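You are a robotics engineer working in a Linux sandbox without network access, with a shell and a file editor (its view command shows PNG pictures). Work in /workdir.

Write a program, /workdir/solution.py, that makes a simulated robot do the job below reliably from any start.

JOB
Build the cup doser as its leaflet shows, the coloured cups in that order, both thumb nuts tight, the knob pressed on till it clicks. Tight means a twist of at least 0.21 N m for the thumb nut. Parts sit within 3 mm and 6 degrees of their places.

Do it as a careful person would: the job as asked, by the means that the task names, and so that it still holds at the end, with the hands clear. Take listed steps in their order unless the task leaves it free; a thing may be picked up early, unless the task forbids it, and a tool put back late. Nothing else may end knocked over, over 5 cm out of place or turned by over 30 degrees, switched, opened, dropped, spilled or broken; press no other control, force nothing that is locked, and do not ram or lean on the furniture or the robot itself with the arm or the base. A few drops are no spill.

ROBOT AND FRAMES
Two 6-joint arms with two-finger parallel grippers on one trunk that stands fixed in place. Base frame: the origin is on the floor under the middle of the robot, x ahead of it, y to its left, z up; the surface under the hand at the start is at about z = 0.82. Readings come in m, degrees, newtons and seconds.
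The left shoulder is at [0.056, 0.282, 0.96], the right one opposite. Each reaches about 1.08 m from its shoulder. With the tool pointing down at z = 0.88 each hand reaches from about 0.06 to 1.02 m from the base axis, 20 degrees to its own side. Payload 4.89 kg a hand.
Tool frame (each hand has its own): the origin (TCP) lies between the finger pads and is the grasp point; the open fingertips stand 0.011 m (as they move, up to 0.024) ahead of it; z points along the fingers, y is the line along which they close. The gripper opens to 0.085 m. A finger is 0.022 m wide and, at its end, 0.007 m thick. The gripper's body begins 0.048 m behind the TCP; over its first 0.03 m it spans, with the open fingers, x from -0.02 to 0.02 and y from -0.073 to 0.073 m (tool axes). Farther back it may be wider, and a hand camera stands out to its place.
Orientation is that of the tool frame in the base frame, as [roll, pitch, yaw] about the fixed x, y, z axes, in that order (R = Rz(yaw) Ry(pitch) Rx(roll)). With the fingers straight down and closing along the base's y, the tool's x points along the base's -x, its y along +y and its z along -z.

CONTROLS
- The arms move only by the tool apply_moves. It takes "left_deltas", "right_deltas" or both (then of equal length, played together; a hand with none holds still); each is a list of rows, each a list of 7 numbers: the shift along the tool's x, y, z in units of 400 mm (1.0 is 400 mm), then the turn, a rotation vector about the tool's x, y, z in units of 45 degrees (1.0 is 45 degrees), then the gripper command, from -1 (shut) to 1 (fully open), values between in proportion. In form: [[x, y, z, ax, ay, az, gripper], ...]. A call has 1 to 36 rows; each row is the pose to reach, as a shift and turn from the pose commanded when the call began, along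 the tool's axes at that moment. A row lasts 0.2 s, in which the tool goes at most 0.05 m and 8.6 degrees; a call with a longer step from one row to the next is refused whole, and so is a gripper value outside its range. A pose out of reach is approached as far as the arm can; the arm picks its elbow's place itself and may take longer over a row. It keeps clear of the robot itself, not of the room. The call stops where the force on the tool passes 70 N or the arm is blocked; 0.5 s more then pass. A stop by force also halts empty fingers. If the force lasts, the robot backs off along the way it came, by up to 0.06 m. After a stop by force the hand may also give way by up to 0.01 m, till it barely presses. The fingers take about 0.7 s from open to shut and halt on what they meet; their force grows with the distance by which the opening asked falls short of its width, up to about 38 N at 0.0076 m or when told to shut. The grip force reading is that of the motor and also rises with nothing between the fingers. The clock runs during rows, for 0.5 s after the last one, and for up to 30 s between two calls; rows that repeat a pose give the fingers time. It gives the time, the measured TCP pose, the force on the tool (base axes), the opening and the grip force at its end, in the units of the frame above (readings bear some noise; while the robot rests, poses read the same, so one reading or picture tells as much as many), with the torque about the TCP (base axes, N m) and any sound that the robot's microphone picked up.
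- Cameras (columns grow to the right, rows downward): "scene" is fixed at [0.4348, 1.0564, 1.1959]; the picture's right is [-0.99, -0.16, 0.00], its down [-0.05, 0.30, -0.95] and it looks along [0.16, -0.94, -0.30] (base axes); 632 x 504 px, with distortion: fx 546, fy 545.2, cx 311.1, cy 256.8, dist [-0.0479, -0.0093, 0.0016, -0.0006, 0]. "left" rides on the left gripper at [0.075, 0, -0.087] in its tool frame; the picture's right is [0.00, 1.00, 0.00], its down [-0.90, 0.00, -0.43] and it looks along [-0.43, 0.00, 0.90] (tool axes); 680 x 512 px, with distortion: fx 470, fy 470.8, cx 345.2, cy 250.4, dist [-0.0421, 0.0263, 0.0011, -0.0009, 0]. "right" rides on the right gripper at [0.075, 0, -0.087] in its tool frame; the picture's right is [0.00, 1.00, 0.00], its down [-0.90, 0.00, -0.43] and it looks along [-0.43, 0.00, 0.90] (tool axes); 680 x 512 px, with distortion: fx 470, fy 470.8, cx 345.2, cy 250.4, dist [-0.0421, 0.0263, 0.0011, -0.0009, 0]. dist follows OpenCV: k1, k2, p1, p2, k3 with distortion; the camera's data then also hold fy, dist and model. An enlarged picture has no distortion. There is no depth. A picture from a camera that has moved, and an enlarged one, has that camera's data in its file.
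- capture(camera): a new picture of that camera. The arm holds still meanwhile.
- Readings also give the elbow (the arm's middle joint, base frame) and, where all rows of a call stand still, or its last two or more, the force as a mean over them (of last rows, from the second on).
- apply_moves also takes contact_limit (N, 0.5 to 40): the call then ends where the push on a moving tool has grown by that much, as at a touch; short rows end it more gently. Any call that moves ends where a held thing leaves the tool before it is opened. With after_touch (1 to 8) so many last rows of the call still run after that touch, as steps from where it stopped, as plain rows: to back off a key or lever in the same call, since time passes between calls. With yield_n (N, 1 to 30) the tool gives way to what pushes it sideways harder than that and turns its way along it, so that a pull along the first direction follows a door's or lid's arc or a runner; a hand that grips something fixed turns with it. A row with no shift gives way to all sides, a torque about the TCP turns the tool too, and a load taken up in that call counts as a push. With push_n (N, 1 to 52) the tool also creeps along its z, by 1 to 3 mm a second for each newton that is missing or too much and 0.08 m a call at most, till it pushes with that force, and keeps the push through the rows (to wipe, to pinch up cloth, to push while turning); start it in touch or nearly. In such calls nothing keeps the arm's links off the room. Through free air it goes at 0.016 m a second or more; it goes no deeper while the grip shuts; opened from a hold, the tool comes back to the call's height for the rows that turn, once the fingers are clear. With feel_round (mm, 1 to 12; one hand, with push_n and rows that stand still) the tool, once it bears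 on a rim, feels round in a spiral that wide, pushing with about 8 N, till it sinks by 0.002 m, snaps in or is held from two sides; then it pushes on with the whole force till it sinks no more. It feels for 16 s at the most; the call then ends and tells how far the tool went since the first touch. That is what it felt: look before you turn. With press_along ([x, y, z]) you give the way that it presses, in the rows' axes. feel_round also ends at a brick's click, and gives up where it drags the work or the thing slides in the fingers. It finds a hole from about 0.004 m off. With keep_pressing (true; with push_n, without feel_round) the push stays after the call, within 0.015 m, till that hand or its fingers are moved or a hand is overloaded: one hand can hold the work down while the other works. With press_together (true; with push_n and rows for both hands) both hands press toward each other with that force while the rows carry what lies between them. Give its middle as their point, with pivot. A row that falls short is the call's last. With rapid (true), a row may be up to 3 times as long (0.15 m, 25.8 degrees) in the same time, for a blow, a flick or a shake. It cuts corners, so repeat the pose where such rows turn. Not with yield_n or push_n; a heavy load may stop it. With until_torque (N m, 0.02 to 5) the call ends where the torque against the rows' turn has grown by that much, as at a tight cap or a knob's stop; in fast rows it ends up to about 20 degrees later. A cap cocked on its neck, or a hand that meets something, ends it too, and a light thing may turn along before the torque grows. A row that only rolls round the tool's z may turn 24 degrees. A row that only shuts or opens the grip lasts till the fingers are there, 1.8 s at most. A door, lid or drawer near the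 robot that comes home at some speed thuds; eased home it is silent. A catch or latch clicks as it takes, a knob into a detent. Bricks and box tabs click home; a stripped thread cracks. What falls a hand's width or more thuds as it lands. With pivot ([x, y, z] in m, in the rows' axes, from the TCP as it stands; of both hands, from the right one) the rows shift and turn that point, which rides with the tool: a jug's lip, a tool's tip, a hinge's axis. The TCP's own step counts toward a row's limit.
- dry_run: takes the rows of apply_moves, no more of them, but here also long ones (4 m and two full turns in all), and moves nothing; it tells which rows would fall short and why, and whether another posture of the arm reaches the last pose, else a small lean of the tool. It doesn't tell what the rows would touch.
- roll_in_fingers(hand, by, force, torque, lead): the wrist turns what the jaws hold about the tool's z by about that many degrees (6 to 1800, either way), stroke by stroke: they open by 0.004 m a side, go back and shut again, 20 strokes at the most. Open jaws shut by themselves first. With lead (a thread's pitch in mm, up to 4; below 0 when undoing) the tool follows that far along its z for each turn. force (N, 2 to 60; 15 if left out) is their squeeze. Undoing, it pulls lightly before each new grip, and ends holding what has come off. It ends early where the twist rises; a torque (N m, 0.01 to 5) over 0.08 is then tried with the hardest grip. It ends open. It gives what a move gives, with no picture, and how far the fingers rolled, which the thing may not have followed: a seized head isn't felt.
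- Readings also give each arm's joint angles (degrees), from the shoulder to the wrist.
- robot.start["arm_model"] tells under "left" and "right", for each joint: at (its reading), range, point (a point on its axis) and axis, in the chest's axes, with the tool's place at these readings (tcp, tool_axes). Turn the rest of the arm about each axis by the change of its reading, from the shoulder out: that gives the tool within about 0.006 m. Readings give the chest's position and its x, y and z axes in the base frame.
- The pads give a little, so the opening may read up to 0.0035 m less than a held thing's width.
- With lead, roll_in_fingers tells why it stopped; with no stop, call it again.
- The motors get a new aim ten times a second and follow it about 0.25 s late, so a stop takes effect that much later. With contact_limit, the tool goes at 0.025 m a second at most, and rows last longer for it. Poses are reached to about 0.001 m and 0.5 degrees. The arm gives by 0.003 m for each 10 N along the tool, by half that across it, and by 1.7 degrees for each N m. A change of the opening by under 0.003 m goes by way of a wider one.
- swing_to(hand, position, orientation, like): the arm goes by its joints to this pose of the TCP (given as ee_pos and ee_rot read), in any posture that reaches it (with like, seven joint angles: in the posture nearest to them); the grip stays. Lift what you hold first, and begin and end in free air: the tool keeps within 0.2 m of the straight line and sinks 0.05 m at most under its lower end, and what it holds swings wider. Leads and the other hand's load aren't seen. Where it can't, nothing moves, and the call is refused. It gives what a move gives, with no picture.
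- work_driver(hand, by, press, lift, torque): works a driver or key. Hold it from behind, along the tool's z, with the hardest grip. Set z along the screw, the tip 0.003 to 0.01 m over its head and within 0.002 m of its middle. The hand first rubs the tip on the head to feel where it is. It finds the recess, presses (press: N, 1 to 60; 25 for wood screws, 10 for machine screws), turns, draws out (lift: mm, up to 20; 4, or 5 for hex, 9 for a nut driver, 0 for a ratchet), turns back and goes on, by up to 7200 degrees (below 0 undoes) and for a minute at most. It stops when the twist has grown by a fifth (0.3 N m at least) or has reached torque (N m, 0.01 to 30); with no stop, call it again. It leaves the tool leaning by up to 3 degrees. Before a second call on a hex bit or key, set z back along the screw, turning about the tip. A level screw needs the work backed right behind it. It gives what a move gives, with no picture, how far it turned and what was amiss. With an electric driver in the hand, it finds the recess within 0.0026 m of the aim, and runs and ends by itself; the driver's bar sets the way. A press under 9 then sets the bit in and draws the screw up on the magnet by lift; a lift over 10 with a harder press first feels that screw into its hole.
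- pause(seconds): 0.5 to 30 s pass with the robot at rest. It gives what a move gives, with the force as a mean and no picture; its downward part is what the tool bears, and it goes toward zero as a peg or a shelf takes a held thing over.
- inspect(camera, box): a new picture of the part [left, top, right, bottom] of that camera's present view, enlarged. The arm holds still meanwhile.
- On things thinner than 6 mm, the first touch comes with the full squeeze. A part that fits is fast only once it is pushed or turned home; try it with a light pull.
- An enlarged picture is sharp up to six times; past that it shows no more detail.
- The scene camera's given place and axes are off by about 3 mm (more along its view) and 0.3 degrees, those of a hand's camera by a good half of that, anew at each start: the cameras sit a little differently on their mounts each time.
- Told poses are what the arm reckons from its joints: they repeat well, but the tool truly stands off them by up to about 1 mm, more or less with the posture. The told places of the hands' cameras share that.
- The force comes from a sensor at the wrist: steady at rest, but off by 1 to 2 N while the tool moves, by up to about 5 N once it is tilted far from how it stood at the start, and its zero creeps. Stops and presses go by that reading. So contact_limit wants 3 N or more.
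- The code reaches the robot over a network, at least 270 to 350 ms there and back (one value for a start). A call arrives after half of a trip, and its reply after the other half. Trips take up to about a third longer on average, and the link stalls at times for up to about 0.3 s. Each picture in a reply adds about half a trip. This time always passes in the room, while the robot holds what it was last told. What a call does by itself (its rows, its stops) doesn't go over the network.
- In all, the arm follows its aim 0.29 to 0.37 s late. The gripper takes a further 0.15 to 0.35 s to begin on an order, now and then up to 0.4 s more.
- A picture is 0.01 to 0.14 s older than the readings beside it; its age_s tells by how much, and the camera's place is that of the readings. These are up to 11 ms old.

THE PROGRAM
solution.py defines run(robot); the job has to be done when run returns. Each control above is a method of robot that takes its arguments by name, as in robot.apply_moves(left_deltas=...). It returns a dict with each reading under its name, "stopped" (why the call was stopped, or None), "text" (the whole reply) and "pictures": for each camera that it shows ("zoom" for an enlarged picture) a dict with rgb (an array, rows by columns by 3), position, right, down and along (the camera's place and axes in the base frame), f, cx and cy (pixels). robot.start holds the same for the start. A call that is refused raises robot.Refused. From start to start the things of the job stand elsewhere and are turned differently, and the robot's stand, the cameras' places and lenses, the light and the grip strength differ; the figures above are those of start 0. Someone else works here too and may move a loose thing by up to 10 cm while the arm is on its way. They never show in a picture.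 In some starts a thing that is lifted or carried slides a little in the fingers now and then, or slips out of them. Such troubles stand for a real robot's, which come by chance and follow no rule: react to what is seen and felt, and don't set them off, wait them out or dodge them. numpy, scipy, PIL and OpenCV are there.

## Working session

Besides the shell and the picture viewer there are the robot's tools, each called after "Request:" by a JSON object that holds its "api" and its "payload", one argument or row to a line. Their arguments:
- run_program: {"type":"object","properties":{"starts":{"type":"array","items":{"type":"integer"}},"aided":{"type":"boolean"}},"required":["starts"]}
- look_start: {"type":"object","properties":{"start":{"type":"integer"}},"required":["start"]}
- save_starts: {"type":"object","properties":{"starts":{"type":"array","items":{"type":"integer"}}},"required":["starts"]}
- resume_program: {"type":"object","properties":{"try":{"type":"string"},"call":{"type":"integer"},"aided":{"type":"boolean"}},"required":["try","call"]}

Start 0 reads:
clock: 0.0
left_ee_pos: [0.5441, 0.2728, 1.1512]
left_ee_rot: [179.9, 0.0, 180.0]
left_ft_force: [0.0, 0.0, 0.0]
left_ft_torque: [0.0, 0.0, 0.0]
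left_finger_gap: 0.0852
left_grasp_force: 0.1
left_joint angles: [1.6, -0.6, 0.0, 89.4, 88.9, 90.1, 1.6]
left_elbow: [0.056, 0.4128, 1.3851]
right_ee_pos: [0.5168, -0.2165, 1.094]
right_ee_rot: [179.9, 0.0, -180.0]
right_ft_force: [0.0, 0.0, 0.0]
right_ft_torque: [0.0, 0.0, 0.0]
right_finger_gap: 0.0852
right_grasp_force: 0.1
right_joint angles: [8.5, -0.9, 0.0, 98.1, 97.2, 89.9, 8.4]
right_elbow: [0.052, -0.4138, 1.3851]
chest position: [0.0002, 0.0001, 0.96]
chest axes: [[1.0, -0.0002, 0.0], [0.0002, 1.0, 0.0], [0.0, 0.0, 1.0]]
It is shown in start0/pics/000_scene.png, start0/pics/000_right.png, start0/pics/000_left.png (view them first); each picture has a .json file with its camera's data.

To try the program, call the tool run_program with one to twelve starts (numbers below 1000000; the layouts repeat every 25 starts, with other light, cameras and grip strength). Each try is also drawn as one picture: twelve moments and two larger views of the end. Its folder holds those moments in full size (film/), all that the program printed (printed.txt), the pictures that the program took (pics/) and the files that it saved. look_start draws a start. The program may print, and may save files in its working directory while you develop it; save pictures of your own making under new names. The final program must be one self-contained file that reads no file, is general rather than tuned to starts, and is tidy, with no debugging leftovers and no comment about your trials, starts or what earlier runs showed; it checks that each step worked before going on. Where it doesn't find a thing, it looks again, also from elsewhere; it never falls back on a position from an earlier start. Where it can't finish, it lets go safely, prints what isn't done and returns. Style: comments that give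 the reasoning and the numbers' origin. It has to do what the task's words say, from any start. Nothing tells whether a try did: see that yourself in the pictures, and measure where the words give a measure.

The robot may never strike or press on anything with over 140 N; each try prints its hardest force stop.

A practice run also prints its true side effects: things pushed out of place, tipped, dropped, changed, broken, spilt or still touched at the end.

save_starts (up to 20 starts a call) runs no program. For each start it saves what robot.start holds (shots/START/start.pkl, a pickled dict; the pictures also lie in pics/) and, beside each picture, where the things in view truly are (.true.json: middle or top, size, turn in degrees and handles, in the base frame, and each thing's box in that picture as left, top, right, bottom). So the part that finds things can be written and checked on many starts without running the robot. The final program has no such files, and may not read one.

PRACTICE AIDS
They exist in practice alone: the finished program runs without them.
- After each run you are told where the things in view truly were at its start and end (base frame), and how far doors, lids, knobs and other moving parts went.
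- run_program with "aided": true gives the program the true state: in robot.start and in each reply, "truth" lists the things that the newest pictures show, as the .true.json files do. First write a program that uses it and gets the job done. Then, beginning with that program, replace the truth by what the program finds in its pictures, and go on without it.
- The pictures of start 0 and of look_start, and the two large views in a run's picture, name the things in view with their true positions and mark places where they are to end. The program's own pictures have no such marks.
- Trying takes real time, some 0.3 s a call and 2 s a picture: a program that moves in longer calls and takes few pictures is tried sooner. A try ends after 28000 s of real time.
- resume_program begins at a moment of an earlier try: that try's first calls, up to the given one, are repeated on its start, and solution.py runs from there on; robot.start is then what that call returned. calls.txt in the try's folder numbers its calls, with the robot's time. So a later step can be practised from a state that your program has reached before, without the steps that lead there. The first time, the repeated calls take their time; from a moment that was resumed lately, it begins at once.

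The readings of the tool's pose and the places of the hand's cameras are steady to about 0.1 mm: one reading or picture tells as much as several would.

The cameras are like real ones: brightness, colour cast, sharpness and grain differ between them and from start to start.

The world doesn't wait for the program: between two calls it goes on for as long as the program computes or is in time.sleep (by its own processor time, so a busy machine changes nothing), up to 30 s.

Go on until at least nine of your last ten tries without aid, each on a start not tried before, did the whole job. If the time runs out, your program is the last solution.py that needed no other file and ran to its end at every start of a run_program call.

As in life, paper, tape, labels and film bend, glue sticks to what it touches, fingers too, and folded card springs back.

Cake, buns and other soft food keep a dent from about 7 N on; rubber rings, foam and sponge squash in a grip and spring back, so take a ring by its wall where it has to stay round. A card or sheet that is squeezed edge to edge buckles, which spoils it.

```bash
cd /workdir; ls -laR . | head -50; cat start0/pics/*.json; nproc; free -g; python3 -c "import cv2, scipy, numpy; print(cv2.__version__, scipy.__version__, numpy.__version__)"
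```

```text
.:
total 16
drwxr-xr-x  4 agent agent 4096 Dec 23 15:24 .
drwxr-xr-x 22 root  root  4096 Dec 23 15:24 ..
drwxr-xr-x  2 agent agent 4096 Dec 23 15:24 pics
drwxr-xr-x  3 agent agent 4096 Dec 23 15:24 start0

./pics:
total 8
drwxr-xr-x 2 agent agent 4096 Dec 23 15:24 .
drwxr-xr-x 4 agent agent 4096 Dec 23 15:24 ..

./start0:
total 12
drwxr-xr-x 3 agent agent 4096 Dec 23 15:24 .
drwxr-xr-x 4 agent agent 4096 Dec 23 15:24 ..
drwxr-xr-x 2 agent agent 4096 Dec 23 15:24 pics

./start0/pics:
total 1252
drwxr-xr-x 2 agent agent   4096 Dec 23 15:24 .
drwxr-xr-x 3 agent agent   4096 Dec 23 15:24 ..
-rw-r--r-- 1 agent agent    276 Jan  1  1970 000_left.json
-rw-r--r-- 1 agent agent 396582 Jan  1  1970 000_left.png
-rw-r--r-- 1 agent agent    275 Jan  1  1970 000_right.json
-rw-r--r-- 1 agent agent 431260 Jan  1  1970 000_right.png
-rw-r--r-- 1 agent agent    279 Jan  1  1970 000_scene.json
-rw-r--r-- 1 agent agent 426716 Jan  1  1970 000_scene.png
{"position": [0.4698, 0.2728, 1.2394], "right": [0.0014, 1.0, -0.0001], "down": [0.9022, -0.0012, 0.4313], "along": [0.4313, -0.0008, -0.9022], "f": 470.0, "cx": 345.2, "cy": 250.4, "fy": 470.8, "dist": [-0.0421, 0.0263, 0.0011, -0.0009, 0], "model": "radial", "age_s": 0.022}{"position": [0.4414, -0.2158, 1.1812], "right": [0.002, 1.0, 0.0001], "down": [0.9025, -0.0019, 0.4307], "along": [0.4307, -0.0007, -0.9025], "f": 470.0, "cx": 345.2, "cy": 250.4, "fy": 470.8, "dist": [-0.0421, 0.0263, 0.0011, -0.0009, 0], "model": "radial", "age_s": 0.045}{"position": [0.4348, 1.0564, 1.1959], "right": [-0.9864, -0.1645, 0.0], "down": [-0.0499, 0.2994, -0.9528], "along": [0.1568, -0.9398, -0.3035], "f": 546.0, "cx": 311.1, "cy": 256.8, "fy": 545.2, "dist": [-0.0479, -0.0093, 0.0016, -0.0006, 0], "model": "radial", "age_s": 0.038}2
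               total        used        free      shared  buff/cache   available
Mem:               3           0           3           0           0           3
Swap:              0           0           0
4.12.0 1.16.1 2.3.5
```

View /workdir/start0/pics/000_scene.png

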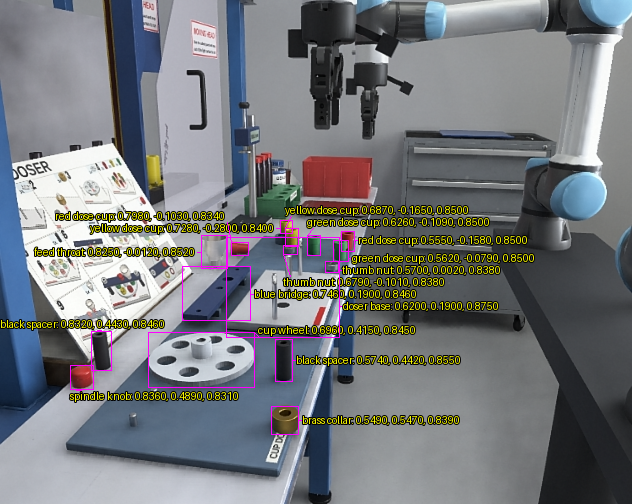

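View /workdir/start0/pics/000_right.png

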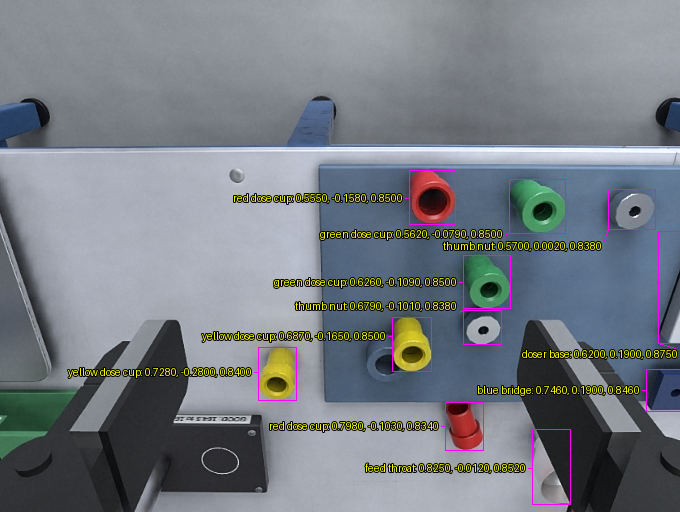

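View /workdir/start0/pics/000_left.png

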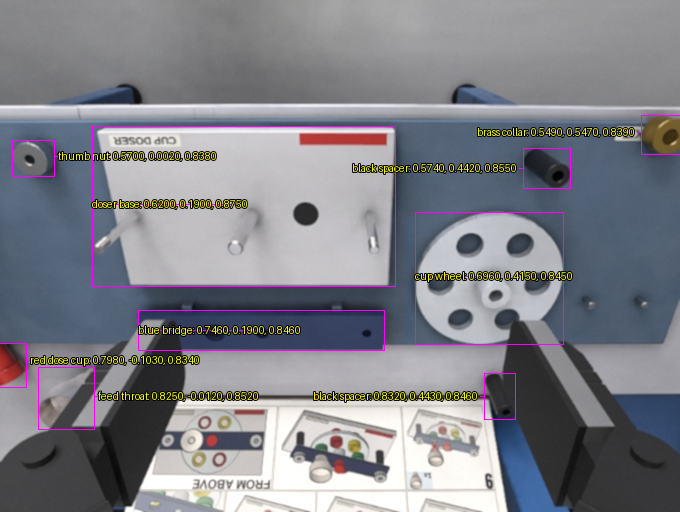

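Request:
{"api": "save_starts", "payload": {
  "starts": [0,1,2,3,4,5,6,7,8,9,10,11,12]
}}

```text
shots/0: start.pkl, pics/000_scene.true.json, pics/000_right.true.json, pics/000_left.true.json
shots/1: start.pkl, pics/000_scene.true.json, pics/000_right.true.json, pics/000_left.true.json
shots/2: start.pkl, pics/000_scene.true.json, pics/000_right.true.json, pics/000_left.true.json
shots/3: start.pkl, pics/000_scene.true.json, pics/000_right.true.json, pics/000_left.true.json
shots/4: start.pkl, pics/000_scene.true.json, pics/000_right.true.json, pics/000_left.true.json
shots/5: start.pkl, pics/000_scene.true.json, pics/000_right.true.json, pics/000_left.true.json
shots/6: start.pkl, pics/000_scene.true.json, pics/000_right.true.json, pics/000_left.true.json
shots/7: start.pkl, pics/000_scene.true.json, pics/000_right.true.json, pics/000_left.true.json
shots/8: start.pkl, pics/000_scene.true.json, pics/000_right.true.json, pics/000_left.true.json
shots/9: start.pkl, pics/000_scene.true.json, pics/000_right.true.json, pics/000_left.true.json
shots/10: start.pkl, pics/000_scene.true.json, pics/000_right.true.json, pics/000_left.true.json
shots/11: start.pkl, pics/000_scene.true.json, pics/000_right.true.json, pics/000_left.true.json
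shots/12: start.pkl, pics/000_scene.true.json, pics/000_right.true.json, pics/000_left.true.json
```

Request:
{"api": "look_start", "payload": {
  "start": 1
}}

```text
clock: 0.0
left_ee_pos: [0.5184, 0.2122, 1.169]
left_ee_rot: [-180.0, 0.0, 179.9]
left_ft_force: [0.0, 0.0, 0.0]
left_ft_torque: [0.0, 0.0, 0.0]
left_finger_gap: 0.0852
left_grasp_force: 0.1
left_joint angles: [8.9, -0.8, 0.0, 87.0, 86.2, 90.0, 8.8]
left_elbow: [0.0531, 0.414, 1.3851]
right_ee_pos: [0.5015, -0.2503, 1.1235]
right_ee_rot: [179.9, 0.1, -180.0]
right_ft_force: [0.0, 0.0, 0.0]
right_ft_torque: [0.0, 0.0, 0.0]
right_finger_gap: 0.0852
right_grasp_force: 0.1
right_joint angles: [4.5, -5.2, 0.0, 97.8, 92.8, 89.9, 4.6]
right_elbow: [0.021, -0.4161, 1.3832]
chest position: [0.0, 0.0001, 0.9601]
chest axes: [[1.0, -0.0002, 0.0], [0.0002, 1.0, 0.0], [0.0, 0.0, 1.0]]
pictures: runs/002_start1/pics/000_scene.png, runs/002_start1/pics/000_right.png, runs/002_start1/pics/000_left.png
```

Request:
{"api": "save_starts", "payload": {
  "starts": [13,14,15,16,17,18,19,20,21,22,23,24]
}}

```text
shots/13: start.pkl, pics/000_scene.true.json, pics/000_right.true.json, pics/000_left.true.json
shots/14: start.pkl, pics/000_scene.true.json, pics/000_right.true.json, pics/000_left.true.json
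shots/15: start.pkl, pics/000_scene.true.json, pics/000_right.true.json, pics/000_left.true.json
shots/16: start.pkl, pics/000_scene.true.json, pics/000_right.true.json, pics/000_left.true.json
shots/17: start.pkl, pics/000_scene.true.json, pics/000_right.true.json, pics/000_left.true.json
shots/18: start.pkl, pics/000_scene.true.json, pics/000_right.true.json, pics/000_left.true.json
shots/19: start.pkl, pics/000_scene.true.json, pics/000_right.true.json, pics/000_left.true.json
shots/20: start.pkl, pics/000_scene.true.json, pics/000_right.true.json, pics/000_left.true.json
shots/21: start.pkl, pics/000_scene.true.json, pics/000_right.true.json, pics/000_left.true.json
shots/22: start.pkl, pics/000_scene.true.json, pics/000_right.true.json, pics/000_left.true.json
shots/23: start.pkl, pics/000_scene.true.json, pics/000_right.true.json, pics/000_left.true.json
shots/24: start.pkl, pics/000_scene.true.json, pics/000_right.true.json, pics/000_left.true.json
```

```bash
cd /workdir; ls -R shots/0 runs; cat shots/0/pics/000_scene.true.json; echo; python3 -c "
import pickle
d=pickle.load(open('shots/0/start.pkl','rb'))
for k,v in d.items():
    if k=='pictures':
        for c,p in v.items(): print(c,{a:(b if a!='rgb' else b.shape) for a,b in p.items()})
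    else: print(k,':',v)
"
```

```text
runs:
002_start1

runs/002_start1:
pics

runs/002_start1/pics:
000_left.json
000_left.png
000_right.json
000_right.png
000_scene.json
000_scene.png

shots/0:
pics
start.pkl

shots/0/pics:
000_left.json
000_left.png
000_left.true.json
000_right.json
000_right.png
000_right.true.json
000_scene.json
000_scene.png
000_scene.true.json
{"time_s": 0.0, "things": [{"name": "brass collar", "centre": [0.549, 0.547, 0.839], "size": [0.03, 0.029, 0.018], "yaw": -142.0, "tilt": 0, "foot_top_z": [0.83, 0.848], "box": [271, 406, 298, 434]}, {"name": "cup wheel", "centre": [0.696, 0.415, 0.845], "size": [0.144, 0.144, 0.031], "yaw": -90.0, "tilt": 0, "foot_top_z": [0.83, 0.861], "box": [148, 332, 254, 387]}, {"name": "green dose cup", "centre": [0.626, -0.109, 0.85], "size": [0.031, 0.029, 0.04], "yaw": -90.0, "tilt": 0, "foot_top_z": [0.83, 0.87], "box": [307, 235, 320, 255]}, {"name": "yellow dose cup", "centre": [0.728, -0.28, 0.84], "size": [0.031, 0.029, 0.04], "yaw": -93.0, "tilt": 0, "foot_top_z": [0.82, 0.86], "box": [280, 220, 292, 233]}, {"name": "red dose cup", "centre": [0.555, -0.158, 0.85], "size": [0.031, 0.029, 0.04], "yaw": 176.0, "tilt": 0, "foot_top_z": [0.83, 0.87], "box": [341, 231, 354, 251]}, {"name": "green dose cup", "centre": [0.562, -0.079, 0.85], "size": [0.031, 0.029, 0.04], "yaw": 101.0, "tilt": 0, "foot_top_z": [0.83, 0.87], "box": [333, 240, 348, 261]}, {"name": "yellow dose cup", "centre": [0.687, -0.165, 0.85], "size": [0.031, 0.029, 0.04], "yaw": 177.0, "tilt": 0, "foot_top_z": [0.83, 0.87], "box": [285, 228, 298, 246]}, {"name": "red dose cup", "centre": [0.798, -0.103, 0.834], "size": [0.031, 0.029, 0.04], "yaw": 91.0, "tilt": 84, "foot_top_z": [0.813, 0.855], "box": [231, 242, 248, 255]}, {"name": "blue bridge",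 "centre": [0.746, 0.19, 0.846], "size": [0.244, 0.042, 0.008], "yaw": -90.0, "tilt": 0, "foot_top_z": [0.842, 0.85], "box": [182, 266, 250, 320]}, {"name": "feed throat", "centre": [0.825, -0.012, 0.852], "size": [0.054, 0.054, 0.064], "yaw": 90.0, "tilt": 0, "foot_top_z": [0.82, 0.884], "box": [201, 235, 227, 268]}, {"name": "black spacer", "centre": [0.832, 0.443, 0.846], "size": [0.02, 0.019, 0.051], "yaw": 77.0, "tilt": 0, "foot_top_z": [0.82, 0.871], "box": [91, 331, 111, 370]}, {"name": "black spacer", "centre": [0.574, 0.442, 0.855], "size": [0.02, 0.019, 0.051], "yaw": -62.0, "tilt": 0, "foot_top_z": [0.83, 0.881], "box": [275, 339, 292, 381]}, {"name": "thumb nut", "centre": [0.679, -0.101, 0.838], "size": [0.03, 0.029, 0.016], "yaw": 13.0, "tilt": 0, "foot_top_z": [0.83, 0.846], "box": [283, 245, 297, 254]}, {"name": "thumb nut", "centre": [0.57, 0.002, 0.838], "size": [0.03, 0.029, 0.016], "yaw": 83.0, "tilt": 0, "foot_top_z": [0.83, 0.846], "box": [325, 261, 338, 272]}, {"name": "spindle knob", "centre": [0.836, 0.489, 0.831], "size": [0.026, 0.026, 0.022], "yaw": 39.0, "tilt": 0, "foot_top_z": [0.82, 0.842], "box": [70, 365, 93, 389]}, {"name": "doser base", "centre": [0.62, 0.19, 0.875], "size": [0.25, 0.148, 0.091], "yaw": -90.0, "tilt": 0, "foot_top_z": [0.83, 0.921], "box": [226, 237, 339, 337]}]}
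stopped : None
text : clock: 0.0
left_ee_pos: [0.5441, 0.2728, 1.1512]
left_ee_rot: [179.9, 0.0, 180.0]
left_ft_force: [0.0, 0.0, 0.0]
left_ft_torque: [0.0, 0.0, 0.0]
left_finger_gap: 0.0852
left_grasp_force: 0.1
left_joint angles: [1.6, -0.6, 0.0, 89.4, 88.9, 90.1, 1.6]
left_elbow: [0.056, 0.4128, 1.3851]
right_ee_pos: [0.5168, -0.2165, 1.094]
right_ee_rot: [179.9, 0.0, -180.0]
right_ft_force: [0.0, 0.0, 0.0]
right_ft_torque: [0.0, 0.0, 0.0]
right_finger_gap: 0.0852
right_grasp_force: 0.1
right_joint angles: [8.5, -0.9, 0.0, 98.1, 97.2, 89.9, 8.4]
right_elbow: [0.052, -0.4138, 1.3851]
chest position: [0.0002, 0.0001, 0.96]
chest axes: [[1.0, -0.0002, 0.0], [0.0002, 1.0, 0.0], [0.0, 0.0, 1.0]]
clock : 0.0
left_ee_pos : [0.5441, 0.2728, 1.1512]
left_ee_rot : [179.9, 0.0, 180.0]
left_ft_force : [0.0, 0.0, 0.0]
left_ft_torque : [0.0, 0.0, 0.0]
left_finger_gap : 0.0852
left_grasp_force : 0.1
left_joint angles : [1.6, -0.6, 0.0, 89.4, 88.9, 90.1, 1.6]
left_elbow : [0.056, 0.4128, 1.3851]
right_ee_pos : [0.5168, -0.2165, 1.094]
right_ee_rot : [179.9, 0.0, -180.0]
right_ft_force : [0.0, 0.0, 0.0]
right_ft_torque : [0.0, 0.0, 0.0]
right_finger_gap : 0.0852
right_grasp_force : 0.1
right_joint angles : [8.5, -0.9, 0.0, 98.1, 97.2, 89.9, 8.4]
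right_elbow : [0.052, -0.4138, 1.3851]
chest position : [0.0002, 0.0001, 0.96]
chest axes : [[1.0, -0.0002, 0.0], [0.0002, 1.0, 0.0], [0.0, 0.0, 1.0]]
scene {'position': array([0.4348, 1.0564, 1.1959]), 'right': array([-0.9864, -0.1645,  0.    ]), 'down': array([-0.0499,  0.2994, -0.9528]), 'along': array([ 0.1568, -0.9398, -0.3035]), 'f': 546.0, 'cx': 311.1, 'cy': 256.8, 'fy': 545.2, 'dist': array([-0.0479, -0.0093,  0.0016, -0.0006,  0.    ]), 'model': 'radial', 'age_s': 0.038, 'rgb': (504, 632, 3)}
right {'position': array([ 0.4414, -0.2158,  1.1812]), 'right': array([2.e-03, 1.e+00, 1.e-04]), 'down': array([ 0.9025, -0.0019,  0.4307]), 'along': array([ 4.307e-01, -7.000e-04, -9.025e-01]), 'f': 470.0, 'cx': 345.2, 'cy': 250.4, 'fy': 470.8, 'dist': array([-0.0421,  0.0263,  0.0011, -0.0009,  0.    ]), 'model': 'radial', 'age_s': 0.045, 'rgb': (512, 680, 3)}
left {'position': array([0.4698, 0.2728, 1.2394]), 'right': array([ 1.4e-03,  1.0e+00, -1.0e-04]), 'down': array([ 0.9022, -0.0012,  0.4313]), 'along': array([ 4.313e-01, -8.000e-04, -9.022e-01]), 'f': 470.0, 'cx': 345.2, 'cy': 250.4, 'fy': 470.8, 'dist': array([-0.0421,  0.0263,  0.0011, -0.0009,  0.    ]), 'model': 'radial', 'age_s': 0.022, 'rgb': (512, 680, 3)}
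arm_model : {'left': {'at': [1.57, -0.56, 0.0, 89.38, 88.86, 90.06, 1.59], 'range': [[-170.0, 170.0], [-95.0, 112.0], [0.0, 0.0], [2.0, 164.0], [-66.0, 273.0], [-170.0, 170.0], [-175.0, 175.0]], 'point': [[0.06, 0.42, 0.0], [0.0562, 0.2821, 0.0], [0.0562, 0.2821, 0.0], [0.0557, 0.4131, 0.425], [0.4474, 0.4023, 0.433], [0.4439, 0.2754, 0.433], [0.544, 0.2727, 0.3331]], 'axis': [[0.0, 0.0, -1.0], [0.0275, 0.9996, 0.0], [0.0, 0.0, 0.0], [0.0275, 0.9996, 0.0], [-0.0275, -0.9996, 0.0], [0.9996, -0.0275, 0.0007], [-0.0007, -0.001, 1.0]], 'slides': [False, False, False, False, False, False, False], 'tcp': [0.5441, 0.2729, 0.1911], 'tool_axes': [[-1.0, -0.0003, -0.0007], [-0.0003, 1.0, 0.001], [0.0007, 0.001, -1.0]]}, 'right': {'at': [8.46, -0.95, 0.0, 98.13, 97.2, 89.93, 8.45], 'range': [[-170.0, 170.0], [-95.0, 112.0], [0.0, 0.0], [2.0, 164.0], [-66.0, 273.0], [-170.0, 170.0], [-175.0, 175.0]], 'point': [[0.06, -0.42, 0.0], [0.0397, -0.2835, 0.0], [0.0397, -0.2835, 0.0], [0.052, -0.4141, 0.4249], [0.4367, -0.3569, 0.376], [0.418, -0.2313, 0.376], [0.517, -0.2165, 0.276]], 'axis': [[0.0, 0.0, 1.0], [-0.147, 0.9891, 0.0], [0.0, 0.0, 0.0], [-0.147, 0.9891, 0.0], [0.147, -0.9891, 0.0], [-0.9891, -0.147, -0.0004], [0.0002, 0.0012, -1.0]], 'slides': [False, False, False, False, False, False, False], 'tcp': [0.517, -0.2163, 0.134], 'tool_axes': [[-1.0, -0.0001, -0.0002], [-0.0001, 1.0, 0.0012], [0.0002, 0.0012, -1.0]]}}
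```

View /workdir/runs/002_start1/pics/000_scene.png

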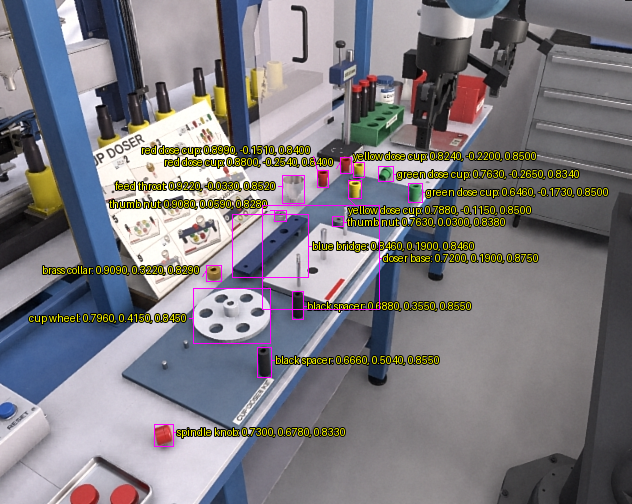

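```bash
cd /workdir; cat > tab.py <<'E'
import json,pickle
for s in range(25):
    th={}
    for c in ['scene','left','right']:
        for t in json.load(open(f'shots/{s}/pics/000_{c}.true.json'))['things']:
            th[(t['name'],tuple(t['centre']))]=t
    d=pickle.load(open(f'shots/{s}/start.pkl','rb'))
    print('---',s,len(th),'L',d['left_ee_pos'],'R',d['right_ee_pos'],'scene',d['pictures']['scene']['position'],d['pictures']['left']['f'],d['pictures']['left']['rgb'].shape)
    for k in sorted(th):
        t=th[k]
        print('   %-16s %s yaw %5s tilt %3s z %s'%(t['name'],t['centre'],t['yaw'],t['tilt'],t['foot_top_z']), {a:b for a,b in t.items() if a not in('name','centre','size','yaw','tilt','foot_top_z','box')} or '')
E
python3 tab.py | head -230
```

```text
--- 0 16 L [0.5441, 0.2728, 1.1512] R [0.5168, -0.2165, 1.094] scene [0.4348 1.0564 1.1959] 470.0 (512, 680, 3)
   black spacer     [0.574, 0.442, 0.855] yaw -62.0 tilt   0 z [0.83, 0.881] 
   black spacer     [0.832, 0.443, 0.846] yaw  77.0 tilt   0 z [0.82, 0.871] 
   blue bridge      [0.746, 0.19, 0.846] yaw -90.0 tilt   0 z [0.842, 0.85] 
   brass collar     [0.549, 0.547, 0.839] yaw -142.0 tilt   0 z [0.83, 0.848] 
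   cup wheel        [0.696, 0.415, 0.845] yaw -90.0 tilt   0 z [0.83, 0.861] 
   doser base       [0.62, 0.19, 0.875] yaw -90.0 tilt   0 z [0.83, 0.921] 
   feed throat      [0.825, -0.012, 0.852] yaw  90.0 tilt   0 z [0.82, 0.884] 
   green dose cup   [0.562, -0.079, 0.85] yaw 101.0 tilt   0 z [0.83, 0.87] 
   green dose cup   [0.626, -0.109, 0.85] yaw -90.0 tilt   0 z [0.83, 0.87] 
   red dose cup     [0.555, -0.158, 0.85] yaw 176.0 tilt   0 z [0.83, 0.87] 
   red dose cup     [0.798, -0.103, 0.834] yaw  91.0 tilt  84 z [0.813, 0.855] 
   spindle knob     [0.836, 0.489, 0.831] yaw  39.0 tilt   0 z [0.82, 0.842] 
   thumb nut        [0.57, 0.002, 0.838] yaw  83.0 tilt   0 z [0.83, 0.846] 
   thumb nut        [0.679, -0.101, 0.838] yaw  13.0 tilt   0 z [0.83, 0.846] 
   yellow dose cup  [0.687, -0.165, 0.85] yaw 177.0 tilt   0 z [0.83, 0.87] 
   yellow dose cup  [0.728, -0.28, 0.84] yaw -93.0 tilt   0 z [0.82, 0.86] 
--- 1 16 L [0.5184, 0.2122, 1.169] R [0.5015, -0.2503, 1.1235] scene [0.3192 0.9778 1.4732] 470.0 (512, 680, 3)
   black spacer     [0.666, 0.504, 0.855] yaw -92.0 tilt   0 z [0.83, 0.881] 
   black spacer     [0.688, 0.355, 0.855] yaw -140.0 tilt   0 z [0.83, 0.881] 
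   blue bridge      [0.846, 0.19, 0.846] yaw -90.0 tilt   0 z [0.842, 0.85] 
   brass collar     [0.909, 0.322, 0.829] yaw 131.0 tilt   0 z [0.82, 0.838] 
   cup wheel        [0.796, 0.415, 0.845] yaw -90.0 tilt   0 z [0.83, 0.861] 
   doser base       [0.72, 0.19, 0.875] yaw -90.0 tilt   0 z [0.83, 0.921] 
   feed throat      [0.922, -0.033, 0.852] yaw -127.0 tilt   0 z [0.82, 0.884] 
   green dose cup   [0.646, -0.173, 0.85] yaw  79.0 tilt   0 z [0.83, 0.87] 
   green dose cup   [0.763, -0.265, 0.834] yaw   2.0 tilt  83 z [0.811, 0.857] 
   red dose cup     [0.88, -0.254, 0.84] yaw -121.0 tilt   0 z [0.82, 0.86] 
   red dose cup     [0.899, -0.151, 0.84] yaw -43.0 tilt   0 z [0.82, 0.86] 
   spindle knob     [0.73, 0.678, 0.833] yaw -40.0 tilt  88 z [0.819, 0.847] 
   thumb nut        [0.763, 0.03, 0.838] yaw 129.0 tilt   0 z [0.83, 0.846] 
   thumb nut        [0.908, 0.059, 0.828] yaw 128.0 tilt   0 z [0.82, 0.836] 
   yellow dose cup  [0.788, -0.115, 0.85] yaw -54.0 tilt   0 z [0.83, 0.87] 
   yellow dose cup  [0.824, -0.22, 0.85] yaw  12.0 tilt   0 z [0.83, 0.87] 
--- 2 16 L [0.6041, 0.2476, 1.138] R [0.5408, -0.1469, 1.1581] scene [0.4277 0.832  1.5869] 470.0 (512, 680, 3)
   black spacer     [0.585, 0.499, 0.855] yaw -103.0 tilt   0 z [0.83, 0.881] 
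   black spacer     [0.679, 0.5, 0.855] yaw -70.0 tilt   0 z [0.83, 0.881] 
   blue bridge      [0.746, 0.09, 0.846] yaw -90.0 tilt   0 z [0.842, 0.85] 
   brass collar     [0.633, 0.53, 0.835] yaw  27.0 tilt  29 z [0.817, 0.852] 
   cup wheel        [0.669, 0.352, 0.845] yaw   9.0 tilt   0 z [0.83, 0.861] 
   doser base       [0.62, 0.09, 0.875] yaw -90.0 tilt   0 z [0.83, 0.921] 
   feed throat      [0.746, -0.366, 0.852] yaw -89.0 tilt   0 z [0.82, 0.884] 
   green dose cup   [0.772, -0.292, 0.85] yaw  16.0 tilt   0 z [0.83, 0.87] 
   green dose cup   [0.814, 0.001, 0.84] yaw -168.0 tilt   0 z [0.82, 0.86] 
   red dose cup     [0.583, -0.149, 0.85] yaw -167.0 tilt   0 z [0.83, 0.87] 
   red dose cup     [0.596, -0.33, 0.85] yaw  46.0 tilt   0 z [0.83, 0.87] 
   spindle knob     [0.807, 0.313, 0.831] yaw -34.0 tilt   0 z [0.82, 0.842] 
   thumb nut        [0.589, -0.09, 0.838] yaw -163.0 tilt   0 z [0.83, 0.846] 
   thumb nut        [0.68, -0.237, 0.838] yaw  58.0 tilt   0 z [0.83, 0.846] 
   yellow dose cup  [0.798, -0.065, 0.84] yaw   6.0 tilt   0 z [0.82, 0.86] 
   yellow dose cup  [0.802, 0.073, 0.84] yaw   6.0 tilt   0 z [0.82, 0.86] 
--- 3 16 L [0.5281, 0.1875, 1.1245] R [0.5213, -0.2056, 1.1524] scene [0.3907 0.879  1.5102] 470.0 (512, 680, 3)
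   black spacer     [0.695, 0.481, 0.855] yaw -56.0 tilt   0 z [0.83, 0.881] 
   black spacer     [0.85, 0.46, 0.846] yaw 138.0 tilt   0 z [0.82, 0.871] 
   blue bridge      [0.796, 0.09, 0.846] yaw -90.0 tilt   0 z [0.842, 0.85] 
   brass collar     [0.839, 0.515, 0.834] yaw  91.0 tilt  25 z [0.82, 0.848] 
   cup wheel        [0.746, 0.315, 0.845] yaw -90.0 tilt   0 z [0.83, 0.861] 
   doser base       [0.67, 0.09, 0.875] yaw -90.0 tilt   0 z [0.83, 0.921] 
   feed throat      [0.853, -0.252, 0.84] yaw -23.0 tilt  69 z [0.793, 0.887] 
   green dose cup   [0.676, -0.222, 0.85] yaw  81.0 tilt   0 z [0.83, 0.87] 
   green dose cup   [0.866, -0.198, 0.84] yaw 140.0 tilt   0 z [0.82, 0.86] 
   red dose cup     [0.686, -0.337, 0.85] yaw  65.0 tilt   0 z [0.83, 0.87] 
   red dose cup     [0.763, -0.205, 0.85] yaw -102.0 tilt   0 z [0.83, 0.87] 
   spindle knob     [0.745, 0.557, 0.831] yaw -90.0 tilt   0 z [0.82, 0.842] 
   thumb nut        [0.711, -0.077, 0.838] yaw 106.0 tilt   0 z [0.83, 0.846] 
   thumb nut        [0.875, -0.11, 0.828] yaw -177.0 tilt   0 z [0.82, 0.836] 
   yellow dose cup  [0.616, -0.296, 0.85] yaw -79.0 tilt   0 z [0.83, 0.87] 
   yellow dose cup  [0.852, -0.033, 0.84] yaw 118.0 tilt   0 z [0.82, 0.86] 
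--- 4 16 L [0.4729, 0.0291, 1.1188] R [0.4689, -0.4407, 1.1256] scene [0.4492 0.5655 1.7478] 470.0 (512, 680, 3)
   black spacer     [0.604, 0.301, 0.855] yaw  79.0 tilt   0 z [0.83, 0.881] 
   black spacer     [0.646, 0.431, 0.846] yaw -51.0 tilt   0 z [0.82, 0.871] 
   blue bridge      [0.796, -0.01, 0.846] yaw -90.0 tilt   0 z [0.842, 0.85] 
   brass collar     [0.674, 0.367, 0.839] yaw -10.0 tilt   0 z [0.83, 0.848] 
   cup wheel        [0.746, 0.215, 0.845] yaw -90.0 tilt   0 z [0.83, 0.861] 
   doser base       [0.67, -0.01, 0.875] yaw -90.0 tilt   0 z [0.83, 0.921] 
   feed throat      [0.763, -0.337, 0.862] yaw 139.0 tilt   0 z [0.83, 0.894] 
   green dose cup   [0.671, -0.461, 0.84] yaw 155.0 tilt   0 z [0.82, 0.86] 
   green dose cup   [0.853, -0.252, 0.84] yaw -123.0 tilt   0 z [0.82, 0.86] 
   red dose cup     [0.795, -0.248, 0.85] yaw -19.0 tilt   0 z [0.83, 0.87] 
   red dose cup     [0.825, -0.166, 0.85] yaw -43.0 tilt   0 z [0.83, 0.87] 
   spindle knob     [0.613, 0.38, 0.841] yaw -169.0 tilt   0 z [0.83, 0.852] 
   thumb nut        [0.842, -0.424, 0.828] yaw -179.0 tilt   0 z [0.82, 0.836] 
   thumb nut        [0.855, -0.351, 0.828] yaw -104.0 tilt   0 z [0.82, 0.836] 
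   yellow dose cup  [0.6, -0.426, 0.85] yaw -32.0 tilt   0 z [0.83, 0.87] 
   yellow dose cup  [0.728, -0.502, 0.84] yaw -30.0 tilt 180 z [0.82, 0.86] 
--- 5 16 L [0.5158, 0.2212, 1.1718] R [0.5525, -0.23, 1.1353] scene [0.1585 0.6293 1.4798] 470.0 (512, 680, 3)
   black spacer     [0.846, 0.407, 0.846] yaw -151.0 tilt   0 z [0.82, 0.871] 
   black spacer     [0.849, 0.329, 0.846] yaw 163.0 tilt   0 z [0.82, 0.871] 
   blue bridge      [0.796, 0.09, 0.846] yaw -90.0 tilt   0 z [0.842, 0.85] 
   brass collar     [0.637, 0.381, 0.839] yaw -72.0 tilt   0 z [0.83, 0.848] 
   cup wheel        [0.746, 0.315, 0.845] yaw -90.0 tilt   0 z [0.83, 0.861] 
   doser base       [0.67, 0.09, 0.875] yaw -90.0 tilt   0 z [0.83, 0.921] 
   feed throat      [0.878, -0.168, 0.852] yaw -71.0 tilt   0 z [0.82, 0.884] 
   green dose cup   [0.642, -0.339, 0.85] yaw -131.0 tilt   0 z [0.83, 0.87] 
   green dose cup   [0.714, -0.161, 0.85] yaw -133.0 tilt   0 z [0.83, 0.87] 
   red dose cup     [0.864, 0.172, 0.84] yaw  77.0 tilt   0 z [0.82, 0.86] 
   red dose cup     [0.87, -0.047, 0.84] yaw -12.0 tilt   0 z [0.82, 0.86] 
   spindle knob     [0.604, 0.289, 0.841] yaw -149.0 tilt   0 z [0.83, 0.852] 
   thumb nut        [0.66, -0.168, 0.838] yaw 104.0 tilt   0 z [0.83, 0.846] 
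   thumb nut        [0.761, -0.09, 0.838] yaw -81.0 tilt   0 z [0.83, 0.846] 
   yellow dose cup  [0.729, -0.24, 0.85] yaw  53.0 tilt   0 z [0.83, 0.87] 
   yellow dose cup  [0.787, -0.262, 0.85] yaw 125.0 tilt   0 z [0.83, 0.87] 
--- 6 16 L [0.5845, 0.1959, 1.1281] R [0.4974, -0.2587, 1.1671] scene [ 0.4721 -0.6108  1.6257] 470.0 (512, 680, 3)
   black spacer     [0.7, 0.471, 0.855] yaw 179.0 tilt   0 z [0.83, 0.881] 
   black spacer     [0.757, 0.418, 0.855] yaw 135.0 tilt   0 z [0.83, 0.881] 
   blue bridge      [0.846, 0.09, 0.846] yaw -90.0 tilt   0 z [0.842, 0.85] 
   brass collar     [0.9, 0.428, 0.829] yaw  24.0 tilt   0 z [0.82, 0.838] 
   cup wheel        [0.796, 0.315, 0.845] yaw -90.0 tilt   0 z [0.83, 0.861] 
   doser base       [0.72, 0.09, 0.875] yaw -90.0 tilt   0 z [0.83, 0.921] 
   feed throat      [0.781, -0.249, 0.862] yaw   6.0 tilt   0 z [0.83, 0.894] 
   green dose cup   [0.765, -0.078, 0.85] yaw 136.0 tilt   0 z [0.83, 0.87] 
   green dose cup   [0.854, -0.101, 0.85] yaw  95.0 tilt   0 z [0.83, 0.87] 
   red dose cup     [0.751, -0.359, 0.84] yaw 135.0 tilt   0 z [0.82, 0.86] 
   red dose cup     [0.849, -0.185, 0.85] yaw -87.0 tilt   0 z [0.83, 0.87] 
   spindle knob     [0.829, 0.509, 0.841] yaw -174.0 tilt   0 z [0.83, 0.852] 
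   thumb nut        [0.875, -0.271, 0.838] yaw 120.0 tilt   0 z [0.83, 0.846] 
   thumb nut        [0.898, -0.149, 0.828] yaw 107.0 tilt   0 z [0.82, 0.836] 
   yellow dose cup  [0.676, -0.209, 0.85] yaw  -9.0 tilt   0 z [0.83, 0.87] 
   yellow dose cup  [0.906, 0.002, 0.84] yaw -42.0 tilt   0 z [0.82, 0.86] 
--- 7 16 L [0.5146, 0.2219, 1.1268] R [0.5596, -0.2308, 1.1626] scene [0.389  0.899  1.4968] 470.0 (512, 680, 3)
   black spacer     [0.778, 0.532, 0.846] yaw -14.0 tilt   0 z [0.82, 0.871] 
   black spacer     [0.828, 0.424, 0.846] yaw -45.0 tilt   0 z [0.82, 0.871] 
   blue bridge      [0.746, 0.09, 0.846] yaw -90.0 tilt   0 z [0.842, 0.85] 
   brass collar     [0.579, 0.341, 0.839] yaw 165.0 tilt   0 z [0.83, 0.848] 
   cup wheel        [0.696, 0.315, 0.845] yaw -90.0 tilt   0 z [0.83, 0.861] 
   doser base       [0.62, 0.09, 0.875] yaw -90.0 tilt   0 z [0.83, 0.921] 
   feed throat      [0.68, -0.256, 0.862] yaw 149.0 tilt   0 z [0.83, 0.894] 
   green dose cup   [0.678, -0.183, 0.85] yaw  74.0 tilt   0 z [0.83, 0.87] 
   green dose cup   [0.833, -0.175, 0.84] yaw -112.0 tilt   0 z [0.82, 0.86] 
   red dose cup     [0.574, -0.335, 0.85] yaw 178.0 tilt   0 z [0.83, 0.87] 
   red dose cup     [0.759, -0.364, 0.84] yaw   1.0 tilt   0 z [0.82, 0.86] 
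   spindle knob     [0.574, 0.481, 0.841] yaw 148.0 tilt   0 z [0.83, 0.852] 
   thumb nut        [0.564, -0.08, 0.838] yaw 105.0 tilt   0 z [0.83, 0.846] 
   thumb nut        [0.654, -0.094, 0.838] yaw 111.0 tilt   0 z [0.83, 0.846] 
   yellow dose cup  [0.812, 0.029, 0.84] yaw -174.0 tilt   0 z [0.82, 0.86] 
   yellow dose cup  [0.819, -0.093, 0.84] yaw  58.0 tilt   0 z [0.82, 0.86] 
--- 8 16 L [0.5469, 0.1227, 1.1474] R [0.6106, -0.4438, 1.1021] scene [0.3099 0.8379 1.4948] 470.0 (512, 680, 3)
   black spacer     [0.809, 0.437, 0.855] yaw -34.0 tilt   0 z [0.83, 0.881] 
   black spacer     [0.815, 0.505, 0.83] yaw 174.0 tilt  90 z [0.817, 0.842] 
   blue bridge      [0.796, 0.04, 0.846] yaw -90.0 tilt   0 z [0.842, 0.85] 
   brass collar     [0.684, 0.483, 0.834] yaw  12.0 tilt  24 z [0.819, 0.85] 
   cup wheel        [0.746, 0.265, 0.845] yaw -90.0 tilt   0 z [0.83, 0.861] 
   feed throat      [0.635, -0.173, 0.862] yaw 146.0 tilt   0 z [0.83, 0.894] Traceback (most recent call last):
  File "/workdir/tab.py", line 11, in <module>
    print('   %-16s %s yaw %5s tilt %3s z %s'%(t['name'],t['centre'],t['yaw'],t['tilt'],t['foot_top_z']), {a:b for a,b in t.items() if a not in('name','centre','size','yaw','tilt','foot_top_z','box')} or '')
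                                                                     ~^^^^^^^
KeyError: 'yaw'
```

```bash
cd /workdir; python3 tab.py | tail -n +222
```

```text
Traceback (most recent call last):
  File "/workdir/tab.py", line 11, in <module>
    print('   %-16s %s yaw %5s tilt %3s z %s'%(t['name'],t['centre'],t['yaw'],t['tilt'],t['foot_top_z']), {a:b for a,b in t.items() if a not in('name','centre','size','yaw','tilt','foot_top_z','box')} or '')
                                                                     ~^^^^^^^
KeyError: 'yaw'
```

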